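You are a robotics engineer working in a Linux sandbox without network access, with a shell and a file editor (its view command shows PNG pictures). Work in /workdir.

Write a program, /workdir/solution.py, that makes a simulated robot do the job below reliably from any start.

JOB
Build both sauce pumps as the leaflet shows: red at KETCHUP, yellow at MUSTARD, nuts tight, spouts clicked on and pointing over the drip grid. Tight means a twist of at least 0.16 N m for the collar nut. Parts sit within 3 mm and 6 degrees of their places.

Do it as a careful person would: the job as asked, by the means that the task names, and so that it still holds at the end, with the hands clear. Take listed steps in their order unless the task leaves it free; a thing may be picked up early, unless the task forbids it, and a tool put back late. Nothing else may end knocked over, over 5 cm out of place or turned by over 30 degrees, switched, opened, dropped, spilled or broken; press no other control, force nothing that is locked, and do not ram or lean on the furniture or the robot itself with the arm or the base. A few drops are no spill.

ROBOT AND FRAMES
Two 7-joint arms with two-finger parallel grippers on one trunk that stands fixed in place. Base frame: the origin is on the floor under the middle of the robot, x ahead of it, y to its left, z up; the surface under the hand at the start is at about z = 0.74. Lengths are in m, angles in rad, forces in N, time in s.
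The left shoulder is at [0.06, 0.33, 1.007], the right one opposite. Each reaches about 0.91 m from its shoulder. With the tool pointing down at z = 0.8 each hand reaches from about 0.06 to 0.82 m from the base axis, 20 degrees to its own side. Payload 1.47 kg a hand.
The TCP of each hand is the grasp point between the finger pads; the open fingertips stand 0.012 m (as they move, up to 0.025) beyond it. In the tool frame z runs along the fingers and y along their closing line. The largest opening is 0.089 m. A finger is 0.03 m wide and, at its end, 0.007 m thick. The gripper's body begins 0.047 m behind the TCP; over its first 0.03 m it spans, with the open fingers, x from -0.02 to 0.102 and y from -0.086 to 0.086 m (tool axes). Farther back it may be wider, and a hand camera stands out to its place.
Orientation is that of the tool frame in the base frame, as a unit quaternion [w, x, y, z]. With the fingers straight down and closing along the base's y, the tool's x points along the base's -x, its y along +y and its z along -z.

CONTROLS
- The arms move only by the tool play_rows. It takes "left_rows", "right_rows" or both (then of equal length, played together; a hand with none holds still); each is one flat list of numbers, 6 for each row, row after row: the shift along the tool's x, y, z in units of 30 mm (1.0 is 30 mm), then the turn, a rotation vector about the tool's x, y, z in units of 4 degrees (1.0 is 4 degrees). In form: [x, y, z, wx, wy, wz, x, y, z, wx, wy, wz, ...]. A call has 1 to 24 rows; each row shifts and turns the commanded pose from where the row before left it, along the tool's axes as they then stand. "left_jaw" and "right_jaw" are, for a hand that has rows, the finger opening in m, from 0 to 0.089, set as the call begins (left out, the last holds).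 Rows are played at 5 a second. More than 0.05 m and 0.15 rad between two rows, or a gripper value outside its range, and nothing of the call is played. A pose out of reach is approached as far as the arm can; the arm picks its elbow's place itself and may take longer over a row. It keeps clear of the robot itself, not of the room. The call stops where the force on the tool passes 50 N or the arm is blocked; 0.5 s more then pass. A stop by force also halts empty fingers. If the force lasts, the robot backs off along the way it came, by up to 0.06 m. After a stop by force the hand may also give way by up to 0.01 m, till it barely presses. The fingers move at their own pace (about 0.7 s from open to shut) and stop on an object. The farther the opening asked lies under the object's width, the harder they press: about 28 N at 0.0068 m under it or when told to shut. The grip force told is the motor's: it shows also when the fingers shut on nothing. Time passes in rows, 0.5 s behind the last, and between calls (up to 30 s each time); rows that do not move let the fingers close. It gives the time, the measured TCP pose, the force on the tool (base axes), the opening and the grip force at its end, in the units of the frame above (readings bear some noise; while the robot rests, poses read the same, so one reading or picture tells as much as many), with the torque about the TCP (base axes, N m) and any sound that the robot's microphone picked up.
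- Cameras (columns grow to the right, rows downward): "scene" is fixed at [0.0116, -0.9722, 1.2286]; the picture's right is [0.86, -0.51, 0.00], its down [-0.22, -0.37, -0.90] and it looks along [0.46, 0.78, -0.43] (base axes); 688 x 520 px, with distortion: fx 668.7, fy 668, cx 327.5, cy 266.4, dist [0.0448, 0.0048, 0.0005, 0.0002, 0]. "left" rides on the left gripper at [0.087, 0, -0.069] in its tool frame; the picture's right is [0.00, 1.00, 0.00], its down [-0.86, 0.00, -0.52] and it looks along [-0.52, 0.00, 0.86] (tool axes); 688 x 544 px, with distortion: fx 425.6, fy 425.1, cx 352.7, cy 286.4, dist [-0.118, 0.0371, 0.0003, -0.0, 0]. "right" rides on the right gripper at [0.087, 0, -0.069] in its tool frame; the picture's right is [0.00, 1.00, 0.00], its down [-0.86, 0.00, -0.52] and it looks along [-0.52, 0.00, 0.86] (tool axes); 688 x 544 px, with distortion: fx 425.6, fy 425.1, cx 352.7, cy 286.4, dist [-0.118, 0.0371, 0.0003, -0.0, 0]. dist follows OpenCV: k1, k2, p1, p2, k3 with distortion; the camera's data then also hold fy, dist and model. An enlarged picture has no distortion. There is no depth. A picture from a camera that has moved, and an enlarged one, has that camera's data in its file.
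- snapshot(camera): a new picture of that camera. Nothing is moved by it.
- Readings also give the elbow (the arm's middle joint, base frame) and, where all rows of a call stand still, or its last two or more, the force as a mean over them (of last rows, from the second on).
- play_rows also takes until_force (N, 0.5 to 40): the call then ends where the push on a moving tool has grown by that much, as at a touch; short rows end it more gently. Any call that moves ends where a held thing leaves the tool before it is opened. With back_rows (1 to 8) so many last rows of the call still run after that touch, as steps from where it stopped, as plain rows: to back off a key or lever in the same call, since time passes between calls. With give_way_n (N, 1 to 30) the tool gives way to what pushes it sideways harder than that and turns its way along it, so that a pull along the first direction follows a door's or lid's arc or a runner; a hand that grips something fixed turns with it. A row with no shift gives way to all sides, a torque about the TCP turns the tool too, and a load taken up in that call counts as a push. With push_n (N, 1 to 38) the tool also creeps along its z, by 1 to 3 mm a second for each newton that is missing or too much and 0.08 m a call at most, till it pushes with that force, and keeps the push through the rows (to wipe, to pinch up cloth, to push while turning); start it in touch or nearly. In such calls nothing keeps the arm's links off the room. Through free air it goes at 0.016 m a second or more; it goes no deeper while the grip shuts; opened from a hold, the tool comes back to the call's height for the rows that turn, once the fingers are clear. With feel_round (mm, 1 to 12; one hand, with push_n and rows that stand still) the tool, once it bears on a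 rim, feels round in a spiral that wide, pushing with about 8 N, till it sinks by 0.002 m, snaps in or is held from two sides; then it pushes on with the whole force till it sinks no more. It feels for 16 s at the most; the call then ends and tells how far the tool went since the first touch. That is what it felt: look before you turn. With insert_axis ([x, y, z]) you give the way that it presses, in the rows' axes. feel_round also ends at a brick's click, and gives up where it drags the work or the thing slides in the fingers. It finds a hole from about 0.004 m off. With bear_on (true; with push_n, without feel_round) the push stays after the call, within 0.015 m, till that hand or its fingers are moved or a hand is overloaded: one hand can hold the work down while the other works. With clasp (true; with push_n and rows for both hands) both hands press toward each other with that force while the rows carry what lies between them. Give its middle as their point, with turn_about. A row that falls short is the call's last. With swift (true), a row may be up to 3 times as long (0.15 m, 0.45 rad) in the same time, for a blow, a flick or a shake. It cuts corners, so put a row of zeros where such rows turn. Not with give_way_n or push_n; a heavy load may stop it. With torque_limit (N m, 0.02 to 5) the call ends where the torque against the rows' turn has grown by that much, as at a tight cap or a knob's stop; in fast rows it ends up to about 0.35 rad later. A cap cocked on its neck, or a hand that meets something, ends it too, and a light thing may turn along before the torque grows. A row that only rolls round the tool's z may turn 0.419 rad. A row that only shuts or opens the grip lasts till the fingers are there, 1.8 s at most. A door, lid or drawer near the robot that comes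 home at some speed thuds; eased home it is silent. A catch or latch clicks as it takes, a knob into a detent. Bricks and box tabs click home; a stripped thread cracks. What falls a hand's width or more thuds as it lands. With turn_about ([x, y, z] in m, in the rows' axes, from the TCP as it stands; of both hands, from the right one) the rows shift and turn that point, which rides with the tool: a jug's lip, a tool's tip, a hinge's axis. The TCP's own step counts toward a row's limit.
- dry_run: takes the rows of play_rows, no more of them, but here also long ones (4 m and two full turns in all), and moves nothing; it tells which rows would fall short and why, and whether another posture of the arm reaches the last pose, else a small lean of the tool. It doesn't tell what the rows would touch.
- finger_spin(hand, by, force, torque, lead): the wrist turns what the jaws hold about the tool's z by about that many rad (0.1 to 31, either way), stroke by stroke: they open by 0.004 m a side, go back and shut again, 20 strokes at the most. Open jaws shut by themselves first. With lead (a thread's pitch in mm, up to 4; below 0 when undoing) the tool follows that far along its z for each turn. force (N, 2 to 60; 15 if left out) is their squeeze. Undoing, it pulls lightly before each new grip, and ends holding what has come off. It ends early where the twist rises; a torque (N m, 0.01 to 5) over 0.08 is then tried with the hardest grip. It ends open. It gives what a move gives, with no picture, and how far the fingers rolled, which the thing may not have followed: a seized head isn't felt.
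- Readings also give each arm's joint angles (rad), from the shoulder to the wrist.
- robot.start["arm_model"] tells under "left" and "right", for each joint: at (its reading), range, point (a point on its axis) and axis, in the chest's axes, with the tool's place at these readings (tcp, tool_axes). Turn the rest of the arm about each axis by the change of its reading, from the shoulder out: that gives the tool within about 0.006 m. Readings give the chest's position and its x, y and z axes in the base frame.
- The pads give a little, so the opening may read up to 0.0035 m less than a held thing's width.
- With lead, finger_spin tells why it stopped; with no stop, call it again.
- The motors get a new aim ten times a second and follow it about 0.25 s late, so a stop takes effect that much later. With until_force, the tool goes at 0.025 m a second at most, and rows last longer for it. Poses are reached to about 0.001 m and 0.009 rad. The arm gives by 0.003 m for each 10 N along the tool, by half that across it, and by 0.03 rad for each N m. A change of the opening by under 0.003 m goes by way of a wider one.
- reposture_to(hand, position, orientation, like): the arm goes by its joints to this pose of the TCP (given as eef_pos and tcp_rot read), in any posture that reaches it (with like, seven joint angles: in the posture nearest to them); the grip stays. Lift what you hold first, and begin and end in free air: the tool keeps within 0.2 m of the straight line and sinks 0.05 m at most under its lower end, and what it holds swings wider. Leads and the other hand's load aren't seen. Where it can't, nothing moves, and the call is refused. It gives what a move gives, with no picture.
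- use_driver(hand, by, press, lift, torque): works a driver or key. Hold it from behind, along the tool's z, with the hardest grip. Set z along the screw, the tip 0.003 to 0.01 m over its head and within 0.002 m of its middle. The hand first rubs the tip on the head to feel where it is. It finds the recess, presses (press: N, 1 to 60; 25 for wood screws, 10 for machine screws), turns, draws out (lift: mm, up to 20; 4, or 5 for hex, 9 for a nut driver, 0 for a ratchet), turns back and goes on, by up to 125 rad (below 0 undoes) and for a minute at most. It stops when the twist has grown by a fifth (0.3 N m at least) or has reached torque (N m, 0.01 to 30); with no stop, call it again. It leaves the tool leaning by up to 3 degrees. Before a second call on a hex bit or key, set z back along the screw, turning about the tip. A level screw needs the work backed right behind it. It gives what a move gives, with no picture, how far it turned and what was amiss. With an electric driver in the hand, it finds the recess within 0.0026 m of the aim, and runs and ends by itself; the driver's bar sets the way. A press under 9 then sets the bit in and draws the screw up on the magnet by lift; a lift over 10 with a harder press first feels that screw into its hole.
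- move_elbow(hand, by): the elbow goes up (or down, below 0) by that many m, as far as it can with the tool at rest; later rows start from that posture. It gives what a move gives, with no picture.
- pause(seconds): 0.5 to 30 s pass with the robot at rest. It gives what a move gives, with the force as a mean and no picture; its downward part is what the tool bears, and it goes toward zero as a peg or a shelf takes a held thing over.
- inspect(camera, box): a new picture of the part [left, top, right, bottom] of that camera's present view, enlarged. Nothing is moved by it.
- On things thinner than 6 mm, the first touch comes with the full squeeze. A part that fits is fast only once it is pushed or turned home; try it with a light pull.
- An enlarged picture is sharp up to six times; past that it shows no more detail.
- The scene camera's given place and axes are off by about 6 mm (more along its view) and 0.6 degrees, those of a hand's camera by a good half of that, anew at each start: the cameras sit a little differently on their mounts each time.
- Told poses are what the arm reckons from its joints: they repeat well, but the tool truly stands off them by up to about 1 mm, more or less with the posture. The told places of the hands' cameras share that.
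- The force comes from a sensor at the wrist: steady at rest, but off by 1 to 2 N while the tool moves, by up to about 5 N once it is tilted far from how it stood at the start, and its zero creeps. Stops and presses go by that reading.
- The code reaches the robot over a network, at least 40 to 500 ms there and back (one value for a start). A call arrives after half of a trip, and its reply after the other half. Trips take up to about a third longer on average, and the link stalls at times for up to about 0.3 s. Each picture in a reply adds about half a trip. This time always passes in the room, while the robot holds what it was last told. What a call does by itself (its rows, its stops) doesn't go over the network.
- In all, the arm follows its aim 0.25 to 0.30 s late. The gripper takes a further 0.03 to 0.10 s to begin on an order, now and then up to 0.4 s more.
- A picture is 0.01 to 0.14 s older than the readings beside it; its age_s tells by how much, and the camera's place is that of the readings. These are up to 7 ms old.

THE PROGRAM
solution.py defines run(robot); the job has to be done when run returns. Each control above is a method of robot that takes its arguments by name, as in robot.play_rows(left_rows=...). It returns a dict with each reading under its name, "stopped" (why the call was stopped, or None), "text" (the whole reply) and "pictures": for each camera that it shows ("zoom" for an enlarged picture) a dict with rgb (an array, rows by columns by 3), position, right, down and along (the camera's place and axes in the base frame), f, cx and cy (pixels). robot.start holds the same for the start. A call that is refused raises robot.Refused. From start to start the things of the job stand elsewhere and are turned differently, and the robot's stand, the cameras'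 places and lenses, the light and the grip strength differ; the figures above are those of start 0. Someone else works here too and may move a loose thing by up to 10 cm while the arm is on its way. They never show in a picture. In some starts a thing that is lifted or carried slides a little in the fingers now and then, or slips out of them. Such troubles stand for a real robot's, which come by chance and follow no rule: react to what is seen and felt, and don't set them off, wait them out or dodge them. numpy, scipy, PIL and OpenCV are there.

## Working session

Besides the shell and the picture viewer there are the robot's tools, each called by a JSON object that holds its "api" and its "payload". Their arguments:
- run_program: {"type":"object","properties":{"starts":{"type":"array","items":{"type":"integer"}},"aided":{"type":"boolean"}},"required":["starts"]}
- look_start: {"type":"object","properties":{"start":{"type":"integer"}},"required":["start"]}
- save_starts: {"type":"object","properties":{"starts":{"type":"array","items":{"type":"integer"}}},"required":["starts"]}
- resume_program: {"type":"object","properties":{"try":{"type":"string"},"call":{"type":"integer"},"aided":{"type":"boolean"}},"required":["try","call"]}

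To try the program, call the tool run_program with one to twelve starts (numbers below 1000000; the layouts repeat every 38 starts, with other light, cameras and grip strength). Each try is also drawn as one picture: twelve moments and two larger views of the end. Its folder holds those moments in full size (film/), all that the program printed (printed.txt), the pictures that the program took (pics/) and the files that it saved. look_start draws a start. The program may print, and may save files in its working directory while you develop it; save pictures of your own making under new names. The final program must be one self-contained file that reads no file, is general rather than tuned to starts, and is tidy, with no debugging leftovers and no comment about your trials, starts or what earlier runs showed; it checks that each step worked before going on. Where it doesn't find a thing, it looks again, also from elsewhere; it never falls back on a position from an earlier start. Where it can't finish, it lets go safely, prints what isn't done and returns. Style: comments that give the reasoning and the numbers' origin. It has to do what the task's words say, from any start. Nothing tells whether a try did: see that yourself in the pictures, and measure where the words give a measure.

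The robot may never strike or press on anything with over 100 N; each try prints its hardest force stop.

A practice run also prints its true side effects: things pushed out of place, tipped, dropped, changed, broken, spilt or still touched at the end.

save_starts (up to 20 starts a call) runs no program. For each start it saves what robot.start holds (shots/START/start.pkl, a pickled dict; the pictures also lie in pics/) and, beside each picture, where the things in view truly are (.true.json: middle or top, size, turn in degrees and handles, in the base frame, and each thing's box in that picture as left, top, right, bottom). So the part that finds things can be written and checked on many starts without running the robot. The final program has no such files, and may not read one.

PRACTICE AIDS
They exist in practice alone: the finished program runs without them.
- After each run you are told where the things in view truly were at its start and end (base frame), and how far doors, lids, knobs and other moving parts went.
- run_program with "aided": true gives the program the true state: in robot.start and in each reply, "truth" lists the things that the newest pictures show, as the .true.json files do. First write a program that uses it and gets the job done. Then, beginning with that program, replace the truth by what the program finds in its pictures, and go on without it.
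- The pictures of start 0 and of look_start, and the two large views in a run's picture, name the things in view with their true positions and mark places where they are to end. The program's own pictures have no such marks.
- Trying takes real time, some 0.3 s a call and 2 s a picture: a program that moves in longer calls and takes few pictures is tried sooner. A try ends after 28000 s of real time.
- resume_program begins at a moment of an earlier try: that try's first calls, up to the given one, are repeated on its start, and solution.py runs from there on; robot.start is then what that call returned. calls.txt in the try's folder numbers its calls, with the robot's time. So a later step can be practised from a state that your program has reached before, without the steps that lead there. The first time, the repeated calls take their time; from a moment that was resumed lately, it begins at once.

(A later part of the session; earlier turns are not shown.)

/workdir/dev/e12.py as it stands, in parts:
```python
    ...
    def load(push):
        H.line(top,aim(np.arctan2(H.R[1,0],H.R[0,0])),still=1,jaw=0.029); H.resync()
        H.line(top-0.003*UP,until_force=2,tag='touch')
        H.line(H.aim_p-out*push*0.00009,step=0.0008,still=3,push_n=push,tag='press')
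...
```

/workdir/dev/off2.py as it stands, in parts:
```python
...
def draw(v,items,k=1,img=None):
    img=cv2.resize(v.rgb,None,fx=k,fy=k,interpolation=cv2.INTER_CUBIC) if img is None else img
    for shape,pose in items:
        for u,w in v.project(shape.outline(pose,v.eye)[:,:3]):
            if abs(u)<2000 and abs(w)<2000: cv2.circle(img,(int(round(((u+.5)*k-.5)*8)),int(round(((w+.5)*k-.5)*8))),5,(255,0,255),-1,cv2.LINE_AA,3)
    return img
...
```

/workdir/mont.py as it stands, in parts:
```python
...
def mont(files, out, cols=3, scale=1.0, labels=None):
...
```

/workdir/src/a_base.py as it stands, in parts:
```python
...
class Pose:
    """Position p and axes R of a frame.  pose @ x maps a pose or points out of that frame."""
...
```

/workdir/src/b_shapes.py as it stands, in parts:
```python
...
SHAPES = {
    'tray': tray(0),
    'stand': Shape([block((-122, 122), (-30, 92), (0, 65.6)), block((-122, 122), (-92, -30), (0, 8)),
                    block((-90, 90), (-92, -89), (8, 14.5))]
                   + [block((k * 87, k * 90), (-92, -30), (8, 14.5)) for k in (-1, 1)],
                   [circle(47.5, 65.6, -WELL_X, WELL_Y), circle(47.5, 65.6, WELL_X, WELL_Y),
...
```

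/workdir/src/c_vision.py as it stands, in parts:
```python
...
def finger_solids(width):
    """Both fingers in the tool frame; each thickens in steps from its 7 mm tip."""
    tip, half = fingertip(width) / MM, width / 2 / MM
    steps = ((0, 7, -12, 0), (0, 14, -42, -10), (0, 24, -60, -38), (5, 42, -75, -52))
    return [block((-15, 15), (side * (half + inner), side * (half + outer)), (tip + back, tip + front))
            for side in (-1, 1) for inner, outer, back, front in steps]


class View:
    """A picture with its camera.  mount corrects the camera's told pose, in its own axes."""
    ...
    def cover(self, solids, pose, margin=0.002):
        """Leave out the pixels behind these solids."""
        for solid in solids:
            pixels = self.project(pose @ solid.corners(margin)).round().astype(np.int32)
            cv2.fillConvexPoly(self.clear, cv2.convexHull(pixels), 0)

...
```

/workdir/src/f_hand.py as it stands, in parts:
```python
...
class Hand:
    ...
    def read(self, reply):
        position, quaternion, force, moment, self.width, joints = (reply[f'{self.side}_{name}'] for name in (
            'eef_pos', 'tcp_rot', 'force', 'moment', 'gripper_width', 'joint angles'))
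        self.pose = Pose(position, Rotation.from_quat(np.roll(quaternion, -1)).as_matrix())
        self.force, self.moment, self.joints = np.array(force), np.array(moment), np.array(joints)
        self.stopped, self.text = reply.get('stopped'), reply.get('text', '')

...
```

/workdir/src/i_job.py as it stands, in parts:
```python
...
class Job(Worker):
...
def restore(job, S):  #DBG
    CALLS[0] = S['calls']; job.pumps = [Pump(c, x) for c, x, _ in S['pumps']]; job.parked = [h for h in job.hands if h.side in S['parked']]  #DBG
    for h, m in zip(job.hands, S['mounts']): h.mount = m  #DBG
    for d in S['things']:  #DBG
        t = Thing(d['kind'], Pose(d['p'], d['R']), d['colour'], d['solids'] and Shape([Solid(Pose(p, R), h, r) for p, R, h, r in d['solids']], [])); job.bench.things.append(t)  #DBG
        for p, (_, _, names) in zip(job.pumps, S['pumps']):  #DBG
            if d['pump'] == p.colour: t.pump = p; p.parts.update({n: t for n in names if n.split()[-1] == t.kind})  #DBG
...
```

```bash
cd /workdir; cat src/i_job.py
```

```text
# ---------------------------------------------------------------- the job

# The leaflet's steps in their order.  on: what the part is centred on.  Then the height of its
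# foot over the table where it can first touch, where the fingers let go, and where it rests.
# Ball and spring are let go at the cylinder's mouth, which is narrower than a finger.
Step = namedtuple('Step', 'on entry release rest')
STEPS = {
    'grid': Step('stand', 66, 8, 8),
    'jar': Step('stand', 66, 8, 8),
    'lid': Step('jar', 108, 101, 101),
    'cylinder': Step('lid', 123, 31, 31),
    'ball': Step('cylinder', 143, 143.5, 35),
    'spring': Step('cylinder', 143, 110.5, 36.5),
    'plunger': Step('cylinder', 143, 92, 92),
    'nut': Step('plunger', 192, 143.5, 135),
    'ring': Step('plunger', 192, 148.5, 148.5),
    'spout': Step('plunger', 192, 180, 180),
}
NUT_HOME = TABLE + 0.1295  # the nut's foot once it is screwed down
TIGHT = 0.18               # N m; the task's 0.16 and the wrist sensor's noise


class Pump:
    def __init__(self, colour, x):
        self.colour, self.x = colour, x  # its well's place along the stand
        self.parts = {}


class Job(Worker):
    def __init__(self, robot):
        super().__init__(robot)
        self.pumps, self.done, self.last_seen = [], [], None

    @property
    def stand(self):
        return self.bench.all('stand')[0]

    def read_labels(self, views):
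        """KETCHUP is printed on red and MUSTARD on yellow, on the wall in front of each well."""
        stand, votes = self.stand.pose, 0
        for look_again in (False, True):
            if look_again:
                front = stand @ [0, -0.2, 0]
                views = self.overlook(min(self.hands, key=lambda h: apart(h.shoulder, front)), *front[:2], 0.35)
            for side in (-1, 1):
                label = stand @ (lattice(side * WELL_X + spread(36, 4), [-31], [37, 46, 55]) * MM)
                for view in self.bench.views_of(views, label.mean(0) - 0.004 * stand.R[:, 1]):
                    rgb = view.colours(label)
                    votes += side * (is_colour('red', rgb).sum() - is_colour('yellow', rgb).sum())
            log('labels', votes)  #DBG
            if abs(votes) > 30:
                self.pumps = [Pump('red', np.sign(votes) * WELL_X), Pump('yellow', -np.sign(votes) * WELL_X)]
                return
        raise Setback('the labels on the stand could not be read')

    def seat(self, kind, pump, height):
        """A part's pose at that height over its seat: on what it goes into, as last measured."""
        stand, base = self.stand.pose, pump.parts.get(STEPS[kind].on)
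        point = stand @ (np.array([0, RECESS_Y, 0] if kind == 'grid' else [pump.x, WELL_Y, 0]) * MM)
        R = stand.R @ turn(-np.pi / 2 * UP) if kind == 'spout' else stand.R
        return Pose(base.pose @ (base.shape.height * UP) if base else point, R).at_height(TABLE + height * MM)

    def goal(self, kind, pump):
        step = STEPS[kind]
        return Place(self.seat(kind, pump, step.release), (step.entry - step.release + 10) * MM)

    def loose(self, kind, colour=None):
        return [t for t in self.bench.all(kind) if not t.pump and t.colour in (None, colour or t.colour)]

    # Taking and setting down.

    def pick(self, thing, route):
        hand, grip = route.hand, GRIPS[thing.kind]
        if not self.measure(hand, thing, (thing.pose @ spun(route.first_spin) @ route.grasp).R):
            self.forget(thing)
            raise Setback(f'the {thing} is not where it was seen')
        pose = thing.pose @ spun(route.first_spin) @ route.grasp
        above = pose.shifted((thing.shape.height - grip.tips[0] * MM + 0.01) * UP)
        self.go(hand, above, route.opening)
        hand.settle(above)
        if hand.lower(pose.p[2]):
            hand.move(above)
            raise Setback(f'the fingers met something at the {thing}')
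        hand.settle(pose)
        hand.set_jaw(0.0)
        if abs(hand.width - grip.width * MM) > 0.003:
            hand.set_jaw(route.opening)
            hand.move(above)
            raise Setback(f'the fingers did not close on the {thing}')
        # The fingers centre the part along their closing line; along the pads it stays put.
        hand.hold = hand.pose.inverse() @ thing.pose @ spun(route.first_spin)
        hand.hold.p[1] = route.grasp.inverse().p[1]
        hand.thing = thing
        self.bench.things.remove(thing)
        self.gauge(hand)  #DBG
        hand.move(hand.pose.shifted(0.035 * UP))  # clear of the trays' rims and holders

    def let_go(self, hand, opening):
        thing, hand.thing = hand.thing, None
        thing.pose = hand.pose @ hand.hold
        self.bench.things.append(thing)
        hand.set_jaw(opening)
        hand.move(hand.pose.shifted((thing.shape.height - GRIPS[thing.kind].tips[0] * MM + 0.012) * UP))

    def forget(self, thing):
        self.bench.things.remove(thing)
        self.last_seen = thing.pose.p

    def refresh_hold(self, hand):
        hold, share = self.gauge(hand)
        moved = np.abs((hold @ hand.thing.shape.corners) - (hand.hold @ hand.thing.shape.corners)).max()
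        if share > 0.4 and moved > 0.0015:
            hand.hold = hold

    def set_down(self, hand, pose, opening):
        """Stand the held part at a free place."""
        thing = hand.thing
        self.go(hand, pose.shifted(0.035 * UP) @ hand.hold.inverse())
        self.refresh_hold(hand)
        goal = pose @ hand.hold.inverse()
        hand.move(goal.shifted(0.02 * UP))
        hand.lower(goal.p[2] - 0.0015, 3.0)
        self.let_go(hand, opening)
        thing.pose = pose

    def foresee(self, kind):
        """A planner for the table as it will be once that step is done."""
        kinds = list(STEPS)[:list(STEPS).index(kind) + 1]
        built = [Thing(k, self.seat(k, pump, STEPS[k].rest)) for k in kinds for pump in self.pumps]
        return Planner(Bench([t for t in self.bench.things if t.kind not in kinds] + built), self.hands)

    def hemmed_in(self, steps):
        """A part to move now, because the growing pumps will make it, or one behind it, hard to reach."""
        for kind in steps:
            later = self.foresee(kind)
            for thing in self.loose(kind):
                then = later.route(thing, Place(thing.pose), None)
                if not then or then.cost > 2.5:
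                    now = self.planner.route(thing, Place(thing.pose), None)
                    if now and (not then or now.cost < then.cost - 1):
                        return thing
                    if not then and (other := self.planner.blocker(thing)):
                        return other

    def relay(self, thing, pump):
        """Move a part to where a hand can take it in a way that suits its seat."""
        pump = next((p for p in self.pumps if p.colour == thing.colour), pump)
        plan = self.planner.relay(thing, self.goal(thing.kind, pump), self.foresee(thing.kind))
        if not plan:
            raise Setback(f'no hand can move the {thing}')
        _, spot, route = plan
        log(f'RELAY {thing}', thing.pose, '->', spot.pose, route.hand.side, route.grasp, round(plan[0], 2))  #DBG
        self.pick(thing, route)
        self.set_down(route.hand, spot.pose @ spun(route.last_spin), route.opening)

    # Building.

    def insert(self, pump, route):
        """Lower the held part onto its seat, feeling round for the way in if it catches."""
        hand, kind = route.hand, route.hand.thing.kind
        step, spin = STEPS[kind], spun(route.last_spin)
        base = pump.parts.get(step.on, self.stand)
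        for _ in range(3):
            seat = self.seat(kind, pump, step.entry) @ spin
            if not self.measure(hand, base, (seat @ route.grasp).R, seat.p if kind != 'grid' else seat.at_height(0.755).p):
                raise Setback(f'the {base} is not where it was seen')
            self.refresh_hold(hand)
            goal = self.goal(kind, pump)
            home = goal.pose @ spin @ hand.hold.inverse()
            above = home.shifted(goal.rise * UP)
            self.go(hand, above)
            hand.settle(above)
            log('  above', hand.pose @ hand.hold, versus(hand.thing, hand.pose @ hand.hold))  #DBG
            if self.press_home(hand, home.p[2]):
                return
            hand.move(above)
        raise Setback(f'the {hand.thing} does not go in')

    def press_home(self, hand, z):
        kind = hand.thing.kind
        beyond = {'ball': 0.0, 'spring': 0.0, 'nut': 0.008, 'spout': 0.006}.get(kind, 0.0015)
        for _ in range(3):
            hand.lower(z - beyond)
            if hand.pose.p[2] > z + 0.002 or (kind == 'spout' and 'snap' not in hand.text):
                hand.follow([], still=2, push_n=6, feel_round=3, insert_axis=(hand.pose.R.T @ -UP).tolist())
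            log(f'  depth left {(hand.pose.p[2] - z) * 1e3:.1f}')  #DBG
            if hand.pose.p[2] < z + 0.002:
                return True
        return False

    def check_seat(self, hand, thing, pump):
        """Whether a picture shows the part where it belongs."""
        seat = self.seat(thing.kind, pump, STEPS[thing.kind].rest)
        if thing.kind in ('ball', 'spring'):
            thing.pose = seat
            mouth = self.seat(thing.kind, pump, 143).p
            R = aim(hand.bearing(mouth), CAMERA_TILT)
            self.go(hand, Pose(mouth + 0.17 * UP - R @ CAMERA, R))
            view = hand.look(mouth + lattice([-0.02, 0.02], [-0.02, 0.02], [0]))
            log(f'  bore c{view.number}', versus(thing)); note(kind=thing.kind, pose=seat, what='bore')  #DBG
            return True
        thing.pose = Pose(thing.pose.p, turn(thing.pose.yaw * UP)).at_height(seat.p[2])
        seen = self.measure(hand, thing, hand.pose.R)
        log('  seat', seen, ((thing.pose.p - seat.p) * 1e3).round(1), round(np.degrees(wrap(thing.pose.yaw - seat.yaw)), 1))  #DBG
        return seen

    def choose(self, kind, pump):
        """The loose part that is the handiest for this pump, and its route if there is a direct one."""
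        others = [p for p in self.pumps if p is not pump and kind not in p.parts and kind != 'grid']
        options = []
        for thing in self.loose(kind, pump.colour):
            route = self.planner.route(thing, Place(thing.pose), self.goal(kind, pump), GRIPS[kind].lean)
            cost = route.cost if route else 5.0
            for other in others if not thing.colour else ():  # mind what that leaves for the other pump
                rival = self.planner.route(thing, Place(thing.pose), self.goal(kind, other), GRIPS[kind].lean)
                cost -= rival.cost if rival else 5.0
            options.append((cost, thing, route))
        if not options:
            raise Setback(f'no {kind} was found')
        return min(options, key=lambda option: option[0])[1:]

    def fit_part(self, kind, pump):
        if kind in ('jar', 'cylinder', 'plunger') and not any(kind in p.parts for p in self.pumps):  # these add height
            while thing := self.hemmed_in(list(STEPS)[list(STEPS).index(kind) + 1:]):
                self.relay(thing, pump)
        thing, route = self.choose(kind, pump)
        if not route:
            reachable = self.planner.route(thing, Place(thing.pose), None)
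            return self.relay(thing if reachable else self.planner.blocker(thing) or thing, pump)
        log(f'ROUTE {thing}', thing.pose, route.hand.side, route.grasp, f'cost {route.cost:.2f} opening {route.opening}')  #DBG
        self.pick(thing, route)
        self.insert(pump, route)
        self.let_go(route.hand, route.opening)
        if not self.check_seat(route.hand, thing, pump):
            self.forget(thing)
            raise Setback(f'the {thing} is not on its seat')
        thing.pump, pump.parts[kind] = pump, thing

    # The collar nut.  The cylinder is not keyed to the lid and turns along unless it is pressed
    # down, and the nut slides in a grip from 20 N on.  So the fingertips turn it from on top.

    def strokes(self, nut):
        """A hand, and the longest clockwise run of poses in which its fingertips stand on the nut."""
        top = nut.pose @ (nut.shape.height * UP)
        for tilt in (0.0, 0.1, 0.2, 0.3, 0.45):
            for hand in sorted(self.hands, key=lambda h: apart(h.shoulder, top)):
                room, runs = self.planner.room(hand, 0.029, nut, nut.pose), [[]]
                for heading in hand.bearing(top) + np.arange(1.7, -1.7, -0.14):
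                    R = aim(heading, tilt)
                    pose = Pose(top - R @ [-0.015 * (tilt > 0), 0, fingertip(0.029)], R)
                    if hand.reaches(pose.shifted(0.01 * UP)) and room(pose) > 0.005:
                        runs[-1].append(pose)
                    else:
                        runs.append([])
                if max(map(len, runs)) > 10:
                    return hand, max(runs, key=len)
        raise Setback('no hand has room to turn the nut')

    def twist(self, hand, start, angles, pushes):
        """One stroke under a push.  Gives the nut's height at its end and the twist then felt."""
        hand.settle(start)
        idle_force, idle_moment = hand.force, hand.moment
        if not hand.lower(start.p[2] - 0.015, 3.0):
            raise Setback('the fingertips did not find the nut')
        for push in pushes:
            # A push bends the arm outward; give way by its 1.3 N/mm so as not to shove the stand.
            sideways_force = (hand.force - idle_force) * [1, 1, 0]
            hand.follow([hand.pose.shifted(np.clip(sideways_force / 1300, -0.004, 0.004))], still=2, push_n=push)
        tips = np.array([-0.015 * (hand.pose.R[2, 0] > 0.05), 0, fingertip(hand.width)])
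        axis = hand.pose @ tips
        hand.follow([hand.pose.turned(-a * UP, axis) for a in angles], still=0, push_n=pushes[-1])
        axis = hand.pose @ tips
        felt = (hand.moment - idle_moment + np.cross(hand.pose.p - axis, hand.force - idle_force))[2]
        for _ in range(2):  # the first move only takes the load off
            hand.move(hand.pose.at_height(start.p[2]).shifted(np.clip((hand.force - idle_force) * [0, 0, 0.0002], 0, 0.01)))
        log(f'  stroke foot {axis[2] - 0.019:.4f} twist {felt:.3f}', axis, [(t['name'][-3:], t['centre'], t['yaw']) for t in TRUTH if apart(np.array(t['centre']), axis) < 0.02 and t['name'][-3:] in ('nut', 'der', 'lid')])  #DBG
        return axis[2] - SHAPES['nut'].height, felt

    def tighten(self, pump):
        nut = pump.parts['nut']
        hand, poses = self.strokes(nut)
        start, foot, sweep = poses[0], nut.pose.p[2], 0.14 * (len(poses) - 1)
        log('NUT', hand.side, start, sweep)  #DBG
        self.go(hand, start.shifted(0.055 * UP), 0.029)  # over the plunger's rod
        hand.move(start.shifted(0.012 * UP))
        axis, pressed = nut.pose.p, 0
        for _ in range(int(45 / sweep)):  # it is down after three turns; allow for seven
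            hover = start.shifted((foot - nut.pose.p[2] + 0.005) * UP)
            back = (hover.yaw - hand.pose.yaw + 0.5) % (2 * np.pi) - 0.5
            hand.follow([hover.turned(-a * UP, axis) for a in np.linspace(back, 0, int(abs(back) / 0.13) + 2)])
            down = foot < NUT_HOME + 0.0007
            if down:
                foot, felt = self.twist(hand, hover, np.arange(1, 25) * 0.04, (12, 24, 36, 36))
                pressed += felt > TIGHT
            else:
                foot, felt = self.twist(hand, hover, np.arange(1, len(poses)) * 0.14, (12, 12))
            if pressed == 2:
                break
        hand.move(hand.pose.shifted(0.055 * UP))
        nut.pose = nut.pose.at_height(foot)
        if pressed < 2:
            raise Setback('the nut does not come tight')
        nut.pose = nut.pose.at_height(NUT_HOME)
        self.measure(hand, nut, hand.pose.R)
        log('  off the well', ((nut.pose.p - self.seat('jar', pump, 0).p) * 1e3).round(1))  #DBG
        pump.parts['tight nut'] = nut

    # Going on after a setback.

    def recover(self):
        for hand in self.hands:
            if hand.thing and hand.width < 0.5 * GRIPS[hand.thing.kind].width * MM:
                hand.thing, self.last_seen = None, hand.pose.p
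                hand.move(hand.pose.shifted(0.03 * UP))
            if hand.thing:
                opening = GRIPS[hand.thing.kind].openings[-1] * MM
                hand.thing.pose = hand.pose @ hand.hold
                for spot in self.planner.spots(hand.thing, hand.pose.p):
                    spin = self.planner.best_spin(hand, hand.thing, spot, hand.hold.inverse(), opening)[1]
                    if spin is not None:
                        self.set_down(hand, spot.pose @ spun(spin), opening)
                        break
        if self.last_seen is not None:
            near, self.last_seen = self.last_seen, None
            self.search(near)

    def achieve(self, name, pump, action, *arguments):
        """Repeat an action until the pump has that part."""
        log(f'STEP {name} {pump.colour} c{CALLS[0]} cpu {time.process_time():.0f}'); checkpoint(self)  #DBG
        for _ in range(6):
            if name in pump.parts:
                return
            try:
                self.recover()
                action(*arguments)
            except Setback as setback:
                log('SETBACK', setback)  #DBG
                print(f'{name} of the {pump.colour} pump: {setback}')
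        if name not in pump.parts:
            raise Setback(f'gave up on the {name} of the {pump.colour} pump')

    def build(self):
        if not self.pumps:
            views = self.take_stock()
            if self.bench.missing():
                self.search()
            if not self.bench.all('stand'):
                raise Setback('the stand was not found')
            self.read_labels(views)
        for kind in STEPS:
            for pump in self.pumps[:1] if kind == 'grid' else self.pumps:
                self.achieve(kind, pump, self.fit_part, kind, pump)
                if kind == 'nut':
                    self.achieve('tight nut', pump, self.tighten, pump)


def checkpoint(job):  #DBG
    plain = lambda t: dict(kind=t.kind, p=t.pose.p, R=t.pose.R, colour=t.colour, pump=t.pump and t.pump.colour, solids=[(s.pose.p, s.pose.R, s.half, s.is_round) for s in t.shape.solids] if t.kind in ('tray', 'leaflet') else None)  #DBG
    pickle.dump(dict(calls=CALLS[0], things=[plain(t) for t in job.bench.things], pumps=[(p.colour, p.x, list(p.parts)) for p in job.pumps], mounts=[h.mount for h in job.hands], parked=[h.side for h in job.parked]), open(f'state{CALLS[0]}.pkl', 'wb'))  #DBG
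def restore(job, S):  #DBG
    CALLS[0] = S['calls']; job.pumps = [Pump(c, x) for c, x, _ in S['pumps']]; job.parked = [h for h in job.hands if h.side in S['parked']]  #DBG
    for h, m in zip(job.hands, S['mounts']): h.mount = m  #DBG
    for d in S['things']:  #DBG
        t = Thing(d['kind'], Pose(d['p'], d['R']), d['colour'], d['solids'] and Shape([Solid(Pose(p, R), h, r) for p, R, h, r in d['solids']], [])); job.bench.things.append(t)  #DBG
        for p, (_, _, names) in zip(job.pumps, S['pumps']):  #DBG
            if d['pump'] == p.colour: t.pump = p; p.parts.update({n: t for n in names if n.split()[-1] == t.kind})  #DBG
RESUME = None  #DBG
def run(robot):
    if RESUME:  #DBG
        robot.start = pickle.load(open(RESUME.rsplit('/', 1)[0] + '/start.pkl', 'rb'))  #DBG
    pickle.dump(dict(robot.start), open('start.pkl', 'wb'))  #DBG
    job = Job(robot)
    if RESUME:  #DBG
        restore(job, pickle.load(open(RESUME, 'rb'))); r = job.hands[0].call('pause', seconds=0.5); job.hands[1].read(r)  #DBG
    try:
        job.build()
        print('Both pumps are built.')
    except Setback as setback:
        print(f'Not done: {setback}.')
    except Exception: log(traceback.format_exc()); return  #DBG
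    for hand in job.hands:
        job.park(hand)
    log('END', [list(p.parts) for p in job.pumps], f'cpu {time.process_time():.0f}')  #DBG
```

```bash
cd /workdir; ls runs/023_start9 | head -50; grep -v '^    c' runs/023_start9/log.txt | cut -c1-220 | sed -n '50,125p'; cat dev/off2.py; cat mont.py
```

```text
calls.txt
film
film.png
log.txt
pics
printed.txt
shots.pkl
solution.py
start.pkl
state109.pkl
state142.pkl
state174.pkl
state203.pkl
state234.pkl
state78.pkl
  depth left -0.1
  measure grid c108 share 0.69 dark [427.5 -83.1 748.0 y28.1 t0.0] moved [-0.8  0.9 -0. ] TRUTH [ 1.5 -1.9  1. ] y28 t0
  seat True [-0.4  1.4 -0. ] 179.9
STEP jar red c109 cpu 36
ROUTE red jar [609.4 211.2 744.0 y-0.0 t0.0] left [0.0 -45.0 103.1 y0.0 t0.0] cost 0.03 opening 0.03
  measure red jar c114 share 1.00 red [609.1 210.8 744.0 y-0.0 t0.0] moved [-0.2 -0.4  0. ] TRUTH [ 0.9 -0.8 -0. ] y-91 t0
  gauge red jar c122 share 0.90 foot [-2.6 -0.5  1.1] grip [-2.   0.2  1.5] turn [ 0.5 -0.4 -0.1] fit TRUTH [ 0.8 -3.   1.1] y-89 t0 dead TRUTH [-1.4 -2.3  0. ] y-89 t0
  measure stand c129 share 0.88 any [457.0 -137.3 740.0 y-151.8 t0.0] moved [ 1.  -0.3  0. ] TRUTH [ 0.  -0.7  0.2] y-152 t0
  gauge red jar c132 share 0.87 foot [-2.3 -0.4  1.4] grip [-1.8  0.1  1.7] turn [ 0.3 -0.4 -0. ] fit TRUTH [-0.5 -2.4  0.9] y-136 t0 dead TRUTH [-1.3 -0.6 -0.5] y-136 t0
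  above [524.1 -135.8 815.9 y-62.1 t0.3] TRUTH [-1.  -2.4  1.1] y-136 t1
  depth left -0.2
  measure red jar c141 share 1.00 red [523.5 -136.3 748.0 y-61.6 t0.0] moved [-1.7 -0.1  0. ] TRUTH [ 0.5 -0.7 -0. ] y-137 t0
  seat True [-0.5 -0.9  0. ] 90.3
STEP jar yellow c142 cpu 40
ROUTE yellow jar [624.2 -492.9 744.0 y-0.0 t0.0] right [0.0 45.0 103.1 y0.0 t0.0] cost 0.01 opening 0.03
  measure yellow jar c146 share 0.99 yellow [624.7 -493.6 744.0 y-0.0 t0.0] moved [ 0.5 -0.6  0. ] TRUTH [ 0.3 -1.4  0. ] y-90 t0
  gauge yellow jar c154 share 0.85 foot [-1.6 -0.4  1.1] grip [-1.  -1.1  1.5] turn [-0.5 -0.4  0. ] fit TRUTH [ 1.6 -0.8  1.1] y-90 t0 dead TRUTH [ 0.6  0.3 -0. ] y-90 t0
  measure stand c161 share 0.84 any [456.1 -136.8 740.0 y-151.9 t0.0] moved [-0.8  0.4  0. ] TRUTH [ 0.9 -1.2  0.2] y-152 t0
  gauge yellow jar c164 share 0.62 foot [-0.1 -1.   2.3] grip [-0.6 -0.8  2.1] turn [ 0.1  0.3 -0. ] fit TRUTH [0.4 0.9 1.6] y-47 t0 dead TRUTH [-0.4  1.5 -0.6] y-47 t0
  above [417.4 -191.5 816.0 y28.1 t0.4] TRUTH [0.3 0.5 2. ] y-47 t1
  depth left -1.3
  measure yellow jar c173 share 0.99 yellow [417.6 -190.6 748.0 y28.1 t0.0] moved [-0.3  1.4  0. ] TRUTH [ 0.4 -0.4 -0. ] y-48 t0
  seat True [0.3 1.  0. ] 180.0
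STEP lid red c174 cpu 42
ROUTE lid [624.0 -372.8 744.0 y-0.0 t0.0] right [0.0 0.0 35.6 y0.0 t0.0] cost 0.07 opening 0.058
  measure lid c177 share 0.64 pale [624.6 -373.2 744.0 y-0.0 t0.0] moved [ 0.5 -0.5 -0. ] TRUTH [ 0.4 -1.8  0. ] y-90 t0
  gauge lid c185 share 0.40 foot [ 0.3 -0.4 -0.1] grip [ 0.4 -0.3 -0.1] turn [ 0.6 -0.2 -0. ] fit TRUTH [-0.4 -1.9 -0.1] y-90 t0 dead TRUTH [-0.2 -1.4 -0. ] y-90 t0
  measure red jar c190 share 0.87 red [522.5 -136.2 748.0 y-61.6 t0.0] moved [-1.   0.1 -0. ] TRUTH [ 1.5 -0.8 -0. ] y-137 t0
  gauge lid c193 share 0.44 foot [-0.1 -0.4  0. ] grip [-0.1 -0.3  0. ] turn [ 0.3 -0.   0. ] fit TRUTH [-0.3 -0.5  0.1] y-92 t0 dead TRUTH [-0.5 -0.3  0.1] y-92 t0
  above [523.1 -136.4 858.5 y27.7 t0.4] TRUTH [-0.2 -0.6 -0.5] y-92 t0
  depth left 0.3
  measure lid c202 share 0.71 pale [522.6 -135.9 841.0 y27.7 t0.0] moved [-0.8  0.3  0. ] TRUTH [ 0.4 -1.1 -0. ] y-92 t0
  seat True [0.2 0.3 0. ] 179.6
STEP lid yellow c203 cpu 43
ROUTE lid [607.7 91.2 744.0 y-0.0 t0.0] left [0.0 0.0 35.6 y0.0 t0.0] cost 0.02 opening 0.058
  measure lid c207 share 0.72 pale [607.9 90.7 744.0 y-0.0 t0.0] moved [ 0.3 -0.5 -0. ] TRUTH [ 0.1 -0.7  0. ] y-91 t0
  gauge lid c215 share 0.61 foot [-0.2  0.3  0. ] grip [-0.1  0.2  0. ] turn [-0.2 -0.2  0. ] fit TRUTH [ 0.5 -1.1  0. ] y-91 t0 dead TRUTH [ 0.3 -1.2  0. ] y-91 t0
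  measure yellow jar c221 share 0.84 yellow [418.2 -190.6 748.0 y28.1 t0.0] moved [0.6 0.  0. ] TRUTH [-0.2 -0.4 -0. ] y-48 t0
  gauge lid c224 share 0.63 foot [ 0.6  0.2 -0.3] grip [ 0.6  0.2 -0.3] turn [-0.2  0.1  0. ] fit TRUTH [-0.6 -0.7 -0.7] y-123 t0 dead TRUTH [-0.5 -1.4 -0.4] y-123 t0
  above [418.4 -190.9 858.0 y-62.3 t0.3] TRUTH [-0.5 -1.1 -0. ] y-123 t0
  depth left 0.1
  measure lid c233 share 0.80 pale [418.5 -191.2 841.0 y-62.3 t0.0] moved [-0.2 -0.1 -0. ] TRUTH [ 0.5 -0.8  0. ] y-123 t0
  seat True [ 0.3 -0.6 -0. ] 89.6
STEP cylinder red c234 cpu 45
ROUTE cylinder [735.4 -388.3 740.0 y0.0 t0.0] right [0.0 0.0 124.4 y0.0 t0.0] cost 0.45 opening 0.044
  measure cylinder c238 share 0.52 pale [735.7 -388.7 740.0 y0.0 t0.0] moved [ 0.2 -0.5  0. ] TRUTH [ 1.3 -1.3 -0. ] y98 t0
  gauge cylinder c246 share 0.58 foot [-0.1  0.3 -0.1] grip [ 0.3 -0.2 -0.1] turn [-0.3 -0.2  0. ] fit TRUTH [ 1.2 -1.2 -0.1] y98 t0 dead TRUTH [ 1.3 -1.2 -0. ] y98 t0
  measure lid c251 share 0.77 pale [522.5 -136.0 841.0 y27.7 t0.0] moved [-0.1 -0.1 -0. ] TRUTH [ 0.5 -1.  -0. ] y-92 t0
  gauge cylinder c254 share 0.42 foot [ 1.  -0.1 -0.6] grip [ 0.3  0.  -0.6] turn [0.1 0.4 0. ] fit TRUTH [ 0.7 -0.9 -0.5] y127 t0 dead TRUTH [ 1.2 -0.5  0.1] y127 t0
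  above [522.8 -136.1 873.7 y28.2 t0.3] TRUTH [ 1.4 -0.1  0.3] y127 t1
  depth left 8.2
  depth left 0.2
  measure cylinder c265 share 0.37 pale [523.3 -133.9 771.0 y28.1 t0.0] moved [0.6 2.6 0. ] TRUTH [-0.3 -2.1 -0. ] y127 t0
  seat False [ 0.1 -0.6  0. ] -180.0
SETBACK the cylinder is not on its seat
   cylinder 0.22/0.24
   cylinder 0.20/0.41 0.22/0.38 0.17/0.36
   cylinder 0.37/0.29 0.32/0.26 0.16/0.41
ROUTE cylinder [515.0 237.4 744.0 y0.0 t0.0] left [0.0 0.0 124.4 y0.0 t0.0] cost 0.56 opening 0.044
  measure cylinder c422 share 0.48 pale [514.5 237.1 744.0 y0.0 t0.0] moved [-0.5 -0.3  0. ] TRUTH [ 0.5 -1.1 -0. ] y-91 t0
  gauge cylinder c429 share 0.49 foot [-0.8  0.7 -0. ] grip [ 0.2 -0.  -0. ] turn [-0.4 -0.6  0. ] fit TRUTH [ 0.9 -0.3 -0. ] y-91 t0 dead TRUTH [ 0.6 -0.5 -0. ] y-91 t0
  measure lid c435 share 0.77 pale [522.9 -136.3 841.0 y27.7 t0.0] moved [ 0.4 -0.4 -0. ] TRUTH [ 0.1 -0.7 -0. ] y-92 t0
  gauge cylinder c438 share 0.73 foot [ 5.3  0.  -2.5] grip [ 2.9 -0.2 -2.5] turn [-0.1  1.3 -0. ] fit TRUTH [-2.2  2.1 -2.9] y-123 t0 dead TRUTH [ 0.7 -0.8 -0.4] y-123 t0
  above [524.8 -137.5 885.0 y-47.1 t0.9] TRUTH [-6.   6.1 -2. ] y-123 t7
  depth left 114.1
  depth left 114.1
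  depth left 113.6
  measure lid c451 share 0.75 pale [525.0 -135.2 841.0 y27.7 t0.0] moved [ 2.1  1.1 -0. ] TRUTH [ 0.  -0.8  0. ] y-94 t0
  gauge cylinder c454 share 0.59 foot [ 2.3 -0.2  1.6] grip [-2.8 -0.2  2. ] turn [-0.   2.9 -0. ] fit TRUTH [-0.4 -0.6  0.2] y-122 t3 dead TRUTH [-0.6 -0.  -1.6] y-122 t3
  above [519.0 -130.4 883.0 y-46.8 t0.9] TRUTH [-1.5  1.7 -0. ] y-121 t3
  depth left 111.9
  depth left 112.2
  depth left 112.1
  measure lid c467 share 0.76 pale [522.6 -134.4 841.0 y27.7 t0.0] moved [-2.3  0.8  0. ] TRUTH [ 0.4 -0.6  0. ] y-92 t0
  gauge cylinder c470 share 0.53 foot [-3.9  0.2 -0.2] grip [ 0.2 -0.  -0.4] turn [-0.1 -2.3  0. ] fit TRUTH [ 0.1 -0.8 -0.3] y-122 t1 dead TRUTH [-1.1  0.4  0.1] y-122 t1
  above [524.7 -134.9 883.6 y-46.8 t0.6] TRUTH [-4.1  3.8 -0.6] y-122 t8
import glob, json, sys, os, re
sys.path.insert(0,'/workdir')
from mont import mont
os.chdir('/workdir')
for f in sorted(glob.glob('/workdir/src/*.py')): exec(compile(open(f).read(),f,'exec'))
def log(*a): print(*a)
STARTS=[0,1,2,3,4,5,6,7,9,10,17,18]
M0={'right':np.array([0.739,-0.783,-5.96,3.4842,-5.8495,-3.3948])*1e-3,'left':np.array([-1.3492,0.9469,7.3325,1.8042,1.0737,0.5131])*1e-3}
def loadv(f,mount=None):
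    d=pickle.load(open(f,'rb'))
    if 'picture' in d:
        d['picture']['rgb']=cv2.imdecode(d['picture']['rgb'],1)
        v=View(d['picture'],d['mount'] if mount is None else mount); p,R,w=d['tool']; v.note=d.get('note')
    else:
        pos,ax=d['told']
        v=View(dict(rgb=cv2.imdecode(d['rgb'],1),position=pos,right=ax[:,0],down=ax[:,1],along=ax[:,2],f=d['f'][0],fy=d['f'][1],cx=d['c'][0],cy=d['c'][1],dist=d['dist']),np.zeros(6) if mount is None else mount)
        p,R,w=d['tool']
    v.tool=Pose(p,R); v.width=w; v.cover(finger_solids(w),v.tool); v.name=os.path.basename(f); v.side='left' if 'left' in v.name else 'right'
    return v
def runviews(s,pat='',run='021'): return [loadv(f) for f in sorted(glob.glob(f'/workdir/runs/{run}_start{s}/v*.pkl')) if re.search(pat,os.path.basename(f))]
def runtruth(s,run='021'): return pickle.load(open(f'/workdir/runs/{run}_start{s}/truth.pkl','rb'))
def tfoot(t): return np.r_[t['centre'][:2], t['centre'][2]-t['size'][2]/2]
def draw(v,items,k=1,img=None):
    img=cv2.resize(v.rgb,None,fx=k,fy=k,interpolation=cv2.INTER_CUBIC) if img is None else img
    for shape,pose in items:
        for u,w in v.project(shape.outline(pose,v.eye)[:,:3]):
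            if abs(u)<2000 and abs(w)<2000: cv2.circle(img,(int(round(((u+.5)*k-.5)*8)),int(round(((w+.5)*k-.5)*8))),5,(255,0,255),-1,cv2.LINE_AA,3)
    return img
def residuals(v,shape,pose):
    eye=pose.inverse()@v.eye; out=[]
    for e in shape.edges[:6]+[s.flanks(eye) for s in shape.flanks]:
        e=shape.visible(e,eye)
        if len(e)<3: out.append('-'); continue
        E=np.c_[pose@e[:,:3],e[:,3:]@pose.R.T]
        found,n,hit,clear=find_edges(v,E,3); px=v.project(E[:,:3])
        rad=unit(e[:,:3]*[1,1,0])@pose.R.T
        g=((v.project(E[:,:3]+1e-3*rad)-px)*n).sum(1); miss=((found-px)*n).sum(1)
        m=hit&(np.abs(g)>0.5)
        out.append(f'{np.median(miss[m]/g[m]):+.2f}±{np.std(miss[m]/g[m]):.2f}({m.sum()}/{clear.sum()})' if m.sum()>2 else '-')
    return ' '.join(out)
def calviews(s,pat=''):
    M=pickle.load(open('/workdir/dev/mounts.pkl','rb')); vs=runviews(s,pat)
    for v in vs: v.remount(M[s,v.side])
    return vs
def rect(views,pose,hx,hy,z,res):
    xs,ys=spread(hx,res),spread(hy,res)[::-1]
    G=pose@np.stack(list(np.meshgrid(xs,ys))+[np.full((len(ys),len(xs)),z)],-1); tot=0; W=1e-6
    for v in views:
        rgb,ok=v.sample(v.project(G)); w=(ok*np.exp(-(apart(G,v.eye)/0.2)**2))[...,None]; tot=tot+rgb*w; W=W+w
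    return tot/W
def ruler(img,hx,hy,res,step=0.01):
    img=np.ascontiguousarray(np.clip(img,0,255).astype(np.uint8)); H,W=img.shape[:2]
    for x in spread(hx,step):
        u=int(round(W//2+x/res)); cv2.line(img,(u,0),(u,6),(255,0,255),1)
        if round(x/step)%2==0: cv2.putText(img,str(round(x*1e3)),(u-10,18),0,0.35,(255,0,255))
    for y in spread(hy,step):
        w=int(round(H//2-y/res)); cv2.line(img,(0,w),(6,w),(255,0,255),1)
        if round(y/step)%2==0: cv2.putText(img,str(round(y*1e3)),(8,w+4),0,0.35,(255,0,255))
    return img
def tune(make,par,cases,leeway=[.01,.01,0,0,0,.05],iters=4,span=3,prior=1.0):
    """cases: (views,pose). make(**par)->Shape. Joint GN on params with per-case planar pose."""
    names=list(par); x=np.array([par[n] for n in names],float); x0=x.copy(); poses=[c[1] for c in cases]
    def rows(S,eye): return np.concatenate(S.edges+[s.flanks(eye) for s in S.flanks])
    for it in range(iters):
        S=make(**dict(zip(names,x))); Sd=[make(**dict(zip(names,x+1e-6*d))) for d in np.eye(len(x))]
        H=np.eye(len(x))/prior**2; g=(x0-x)/prior**2; Q=[]
        for i,(vs,_) in enumerate(cases):
            poses[i],q=fit(vs,S,poses[i],leeway); P=poses[i]; Q.append(np.sort(q)[-2:].mean())
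            n=len(x); Hc=np.zeros((n+6,n+6)); gc=np.zeros(n+6); Hc[n:,n:]=np.diag(1/(np.array(leeway)+1e-7)**2)
            for v in vs:
                eye=P.inverse()@v.eye; e=rows(S,eye); vis=~np.any([s.hides(e[:,:3],eye) for s in S.solids],0)
                E=np.c_[P@e[:,:3],e[:,3:]@P.R.T][vis]; f,nn,hit,_=find_edges(v,E,span if it<2 else 2); px=v.project(E[:,:3]); miss=((f-px)*nn).sum(1)
                J=[]
                for s2 in Sd:
                    e2=rows(s2,eye); J.append(((v.project(P@e2[vis,:3])-px)*nn).sum(1)/1e-6 if len(e2)==len(e) else 0*miss)
                J+=[((v.project(E[:,:3]+1e-5*m)-px)*nn).sum(1)/1e-5 for m in list(np.eye(3))+[np.cross(a,E[:,:3]-P.p) for a in np.eye(3)]]
                J=np.stack(J,1); w=hit/(1+(miss/(1.0 if it<2 else .6))**2); Hc+=J.T@(J*w[:,None]); gc+=J.T@(w*miss)
            K=Hc[:n,n:]@np.linalg.inv(Hc[n:,n:]); H+=Hc[:n,:n]-K@Hc[n:,:n]; g+=gc[:n]-K@gc[n:]
        x=x+np.linalg.solve(H,g)
    print(' '.join(f'{n}={a:.2f}±{s:.2f}' for n,a,s in zip(names,x,np.sqrt(np.diag(np.linalg.inv(H))))),'q',np.round(np.percentile(Q,[0,50,100]),2))
    return dict(zip(names,x)),poses
import sys
from PIL import Image, ImageDraw
def mont(files, out, cols=3, scale=1.0, labels=None):
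    ims=[Image.open(f).convert('RGB') if isinstance(f,str) else Image.fromarray(f) for f in files]
    w=int(max(i.width for i in ims)*scale); h=int(max(i.height for i in ims)*scale)
    rows=(len(ims)+cols-1)//cols
    M=Image.new('RGB',(w*cols,h*rows))
    for k,i in enumerate(ims):
        i=i.resize((int(i.width*scale),int(i.height*scale)),Image.LANCZOS)
        d=ImageDraw.Draw(i); d.text((3,3),labels[k] if labels else (files[k][-40:] if isinstance(files[k],str) else str(k)),fill=(255,0,255))
        M.paste(i,((k%cols)*w,(k//cols)*h))
    M.save(out)
if __name__=='__main__':
    mont(sys.argv[4:], sys.argv[1], int(sys.argv[2]), float(sys.argv[3]))
```

```bash
cd /workdir; ls runs/023_start9/pics | head -8; ls runs/023_start9/pics | wc -l; cat runs/023_start9/pics/$(ls runs/023_start9/pics | grep json | tail -1); head -5 runs/023_start9/calls.txt | cut -c1-200; sed -n '232,240p;262,268p' runs/023_start9/calls.txt | cut -c1-160; grep -n 'c25[5-9]\|c26[0-5]' runs/023_start9/log.txt | cut -c1-260; nproc; free -g
```

```text
000_left.json
000_left.png
000_right.json
000_right.png
000_scene.json
000_scene.png
005_right.json
005_right.png
302
{"position": [0.5588, -0.1141, 1.0891], "right": [0.473, -0.881, -0.0052], "down": [-0.7462, -0.4038, 0.5292], "along": [-0.4684, -0.2464, -0.8485], "f": 733.0, "cx": 359.3, "cy": 193.2, "age_s": 0.047}1 3.7 s reposture_to
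2 7.4 s reposture_to
3 8.5 s pause
4 8.6 s snapshot
5 10.3 s reposture_to
232 335.2 s pause
233 335.3 s inspect
234 336.4 s pause
235 342.3 s reposture_to
236 345.4 s reposture_to
237 346.5 s pause
238 346.6 s inspect
239 347.7 s pause
240 349.5 s play_rows
262 386.2 s play_rows
263 387.6 s play_rows
264 388.7 s pause
265 388.8 s inspect
266 389.9 s pause
267 391.8 s play_rows
268 392.9 s pause
219:    c256 366.8 r play rows=3 [523.0 -135.3 996.6 y28.2 t0.3] w31.6 f [ 0.   0.1 -0.4] mz0.02 q3=0.1 q7=-0.1
220:    c257 367.8 r play rows=2 [522.8 -135.4 998.0 y28.2 t0.3] w31.6 f [-0.1 -0.2 -0.6] mz0.01 q3=0.1 q7=-0.1
222:    c258 369.3 r play rows=22 force=4.0 [523.7 -135.4 983.3 y28.1 t0.4] w31.6 f [0.3 0.2 0.4] mz0.01 q3=0.1 q7=-0.1 stopped in row 5 (right hand): the force on the tool changed by as much as was asked; the commanded pose now l
223:    c259 382.2 r play rows=2 n=6 round=3 [523.1 -136.0 903.5 y28.1 t0.3] w31.6 f [-0.2  0.1 -0.3] mz0.01 q3=0.1 q7=-0.1
225:    c260 383.5 r play rows=3 force=4.0 [522.6 -135.9 895.5 y28.1 t0.3] w31.6 f [-0.1 -0.3  0.4] mz0.01 q3=0.1 q7=-0.1 stopped in row 3 (right hand): the force on the tool changed by as much as was asked; the commanded pose now l
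227:    c261 385.2 r play rows=4 jaw=0.044 [522.6 -135.9 895.5 y28.1 t0.3] w43.6 f [-0.2  0.1  0.2] mz0.01 q3=0.1 q7=-0.1
228:    c262 386.2 r play rows=2 [522.5 -135.7 920.3 y28.1 t0.3] w43.6 f [-0.2  0.1  0.3] mz0.02 q3=0.1 q7=-0.1
229:    c263 387.6 r play rows=3 [482.8 -157.3 952.6 y28.2 t0.3] w43.6 f [-0.6  0.   0.1] mz0.02 q3=0.1 q7=-0.1
230:  measure cylinder c265 share 0.37 pale [523.3 -133.9 771.0 y28.1 t0.0] moved [0.6 2.6 0. ] TRUTH [-0.3 -2.1 -0. ] y127 t0
2
               total        used        free      shared  buff/cache   available
Mem:               3           0           3           0           0           3
Swap:              0           0           0
```

```bash
cd /workdir; cat >> dev/off2.py <<'EOF'
_SH={}
def rundir(run): return glob.glob(f'/workdir/runs/{run}*')[0] if not str(run).startswith('/') else run
def shots(run):
    d=rundir(run)
    if d not in _SH: _SH[d]={s['call']:s for s in pickle.load(open(d+'/shots.pkl','rb'))}
    return _SH[d]
def shot(run,call):
    d=rundir(run); s=shots(run)[call]; f=[f for f in glob.glob(f'{d}/pics/{call:03d}_*.png') if 'scene' not in f][0]
    P=json.load(open(f[:-4]+'.json')); P['rgb']=cv2.imread(f)[...,::-1].copy()
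    v=View(P,s['mount']); v.tool=Pose(*s['tool'][:2]); v.width=s['tool'][2]; v.cover(finger_solids(v.width),v.tool); v.s=s; v.side=s['side']; v.number=call
    return v
def loadstate(run,call):
    S=pickle.load(open(f'{rundir(run)}/state{call}.pkl','rb'))
    class R: start=pickle.load(open(f'{rundir(run)}/start.pkl','rb'))
    job=Job(R); restore(job,S); return job
EOF
cat > dev/t15.py <<'EOF'
exec(open('/workdir/dev/off2.py').read())
ims=[]
for c in (238,254,265,438):
    v=shot('023',c); ims.append(draw(v,[(SHAPES[v.s['kind']],Pose(*v.s['pose']))]))
mont(ims,'tmp.png',2,0.9)
EOF
python3 dev/t15.py
```

```text
Traceback (most recent call last):
  File "/workdir/dev/t15.py", line 4, in <module>
    v=shot('023',c); ims.append(draw(v,[(SHAPES[v.s['kind']],Pose(*v.s['pose']))]))
  File "<string>", line 89, in shot
IndexError: list index out of range
```

View /workdir/tmp.png

```text
The path /workdir/tmp.png does not exist. Please provide a valid path.
```

```bash
cd /workdir; ls runs/023_start9/pics | grep png | tr '\n' ' '
```

```text
000_left.png 000_right.png 000_scene.png 005_right.png 008_right.png 012_right.png 015_right.png 019_right.png 022_right.png 026_right.png 029_right.png 034_right.png 038_right.png 042_right.png 045_right.png 052_left.png 055_left.png 059_left.png 062_left.png 066_left.png 069_left.png 073_left.png 076_left.png 081_left.png 085_left.png 089_left.png 092_left.png 099_zoom.png 108_zoom.png 115_zoom.png 118_zoom.png 128_zoom.png 135_zoom.png 144_zoom.png 152_zoom.png 155_zoom.png 165_zoom.png 171_zoom.png 179_zoom.png 187_zoom.png 190_zoom.png 200_zoom.png 204_zoom.png 213_zoom.png 218_zoom.png 221_zoom.png 231_zoom.png 236_zoom.png 245_zoom.png 251_zoom.png 255_zoom.png 264_zoom.png 270_zoom.png 278_zoom.png 284_zoom.png 287_zoom.png 299_zoom.png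 303_right.png 306_right.png 309_right.png 312_right.png 316_right.png 319_right.png 322_right.png 325_right.png 328_right.png 331_right.png 334_right.png 338_right.png 342_left.png 345_left.png 348_left.png 351_left.png 354_left.png 357_left.png 361_left.png 364_left.png 368_right.png 371_right.png 374_right.png 377_right.png 380_right.png 384_right.png 387_right.png 390_right.png 393_right.png 396_right.png 399_right.png 402_right.png 405_right.png 409_right.png 412_right.png 416_left.png 419_left.png 422_left.png 425_left.png 428_left.png 431_left.png 434_left.png 438_left.png 441_left.png 444_left.png 447_left.png 450_left.png 453_left.png 456_left.png 459_left.png 463_zoom.png 470_zoom.png 476_zoom.png 479_zoom.png 494_zoom.png 497_zoom.png 511_zoom.png 514_zoom.png 531_zoom.png 541_zoom.png 548_zoom.png 554_zoom.png 557_zoom.png 572_zoom.png 575_zoom.png 589_zoom.png 592_zoom.png 608_zoom.png 616_zoom.png 623_zoom.png 629_zoom.png 633_zoom.png 647_zoom.png 650_zoom.png 664_zoom.png 667_zoom.png 683_zoom.png 691_zoom.png 698_zoom.png 704_zoom.png 707_zoom.png 721_zoom.png 724_zoom.png 738_zoom.png 741_zoom.png 756_zoom.png 765_zoom.png 772_zoom.png 778_zoom.png 781_zoom.png 795_zoom.png 798_zoom.png 811_zoom.png 814_zoom.png 
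```

```bash
cd /workdir; python3 - <<'EOF'
s=open('dev/off2.py').read()
s=s.replace("""f=[f for f in glob.glob(f'{d}/pics/{call:03d}_*.png') if 'scene' not in f][0]""","""fs=sorted([f for f in glob.glob(f'{d}/pics/*.png') if not os.path.basename(f).startswith('000')],key=lambda f:int(os.path.basename(f).split('_')[0])); f=fs[list(shots(run)).index(call)-len(shots(run))]""")
open('dev/off2.py','w').write(s)
EOF
python3 dev/t15.py
```

```text
(no output)
```

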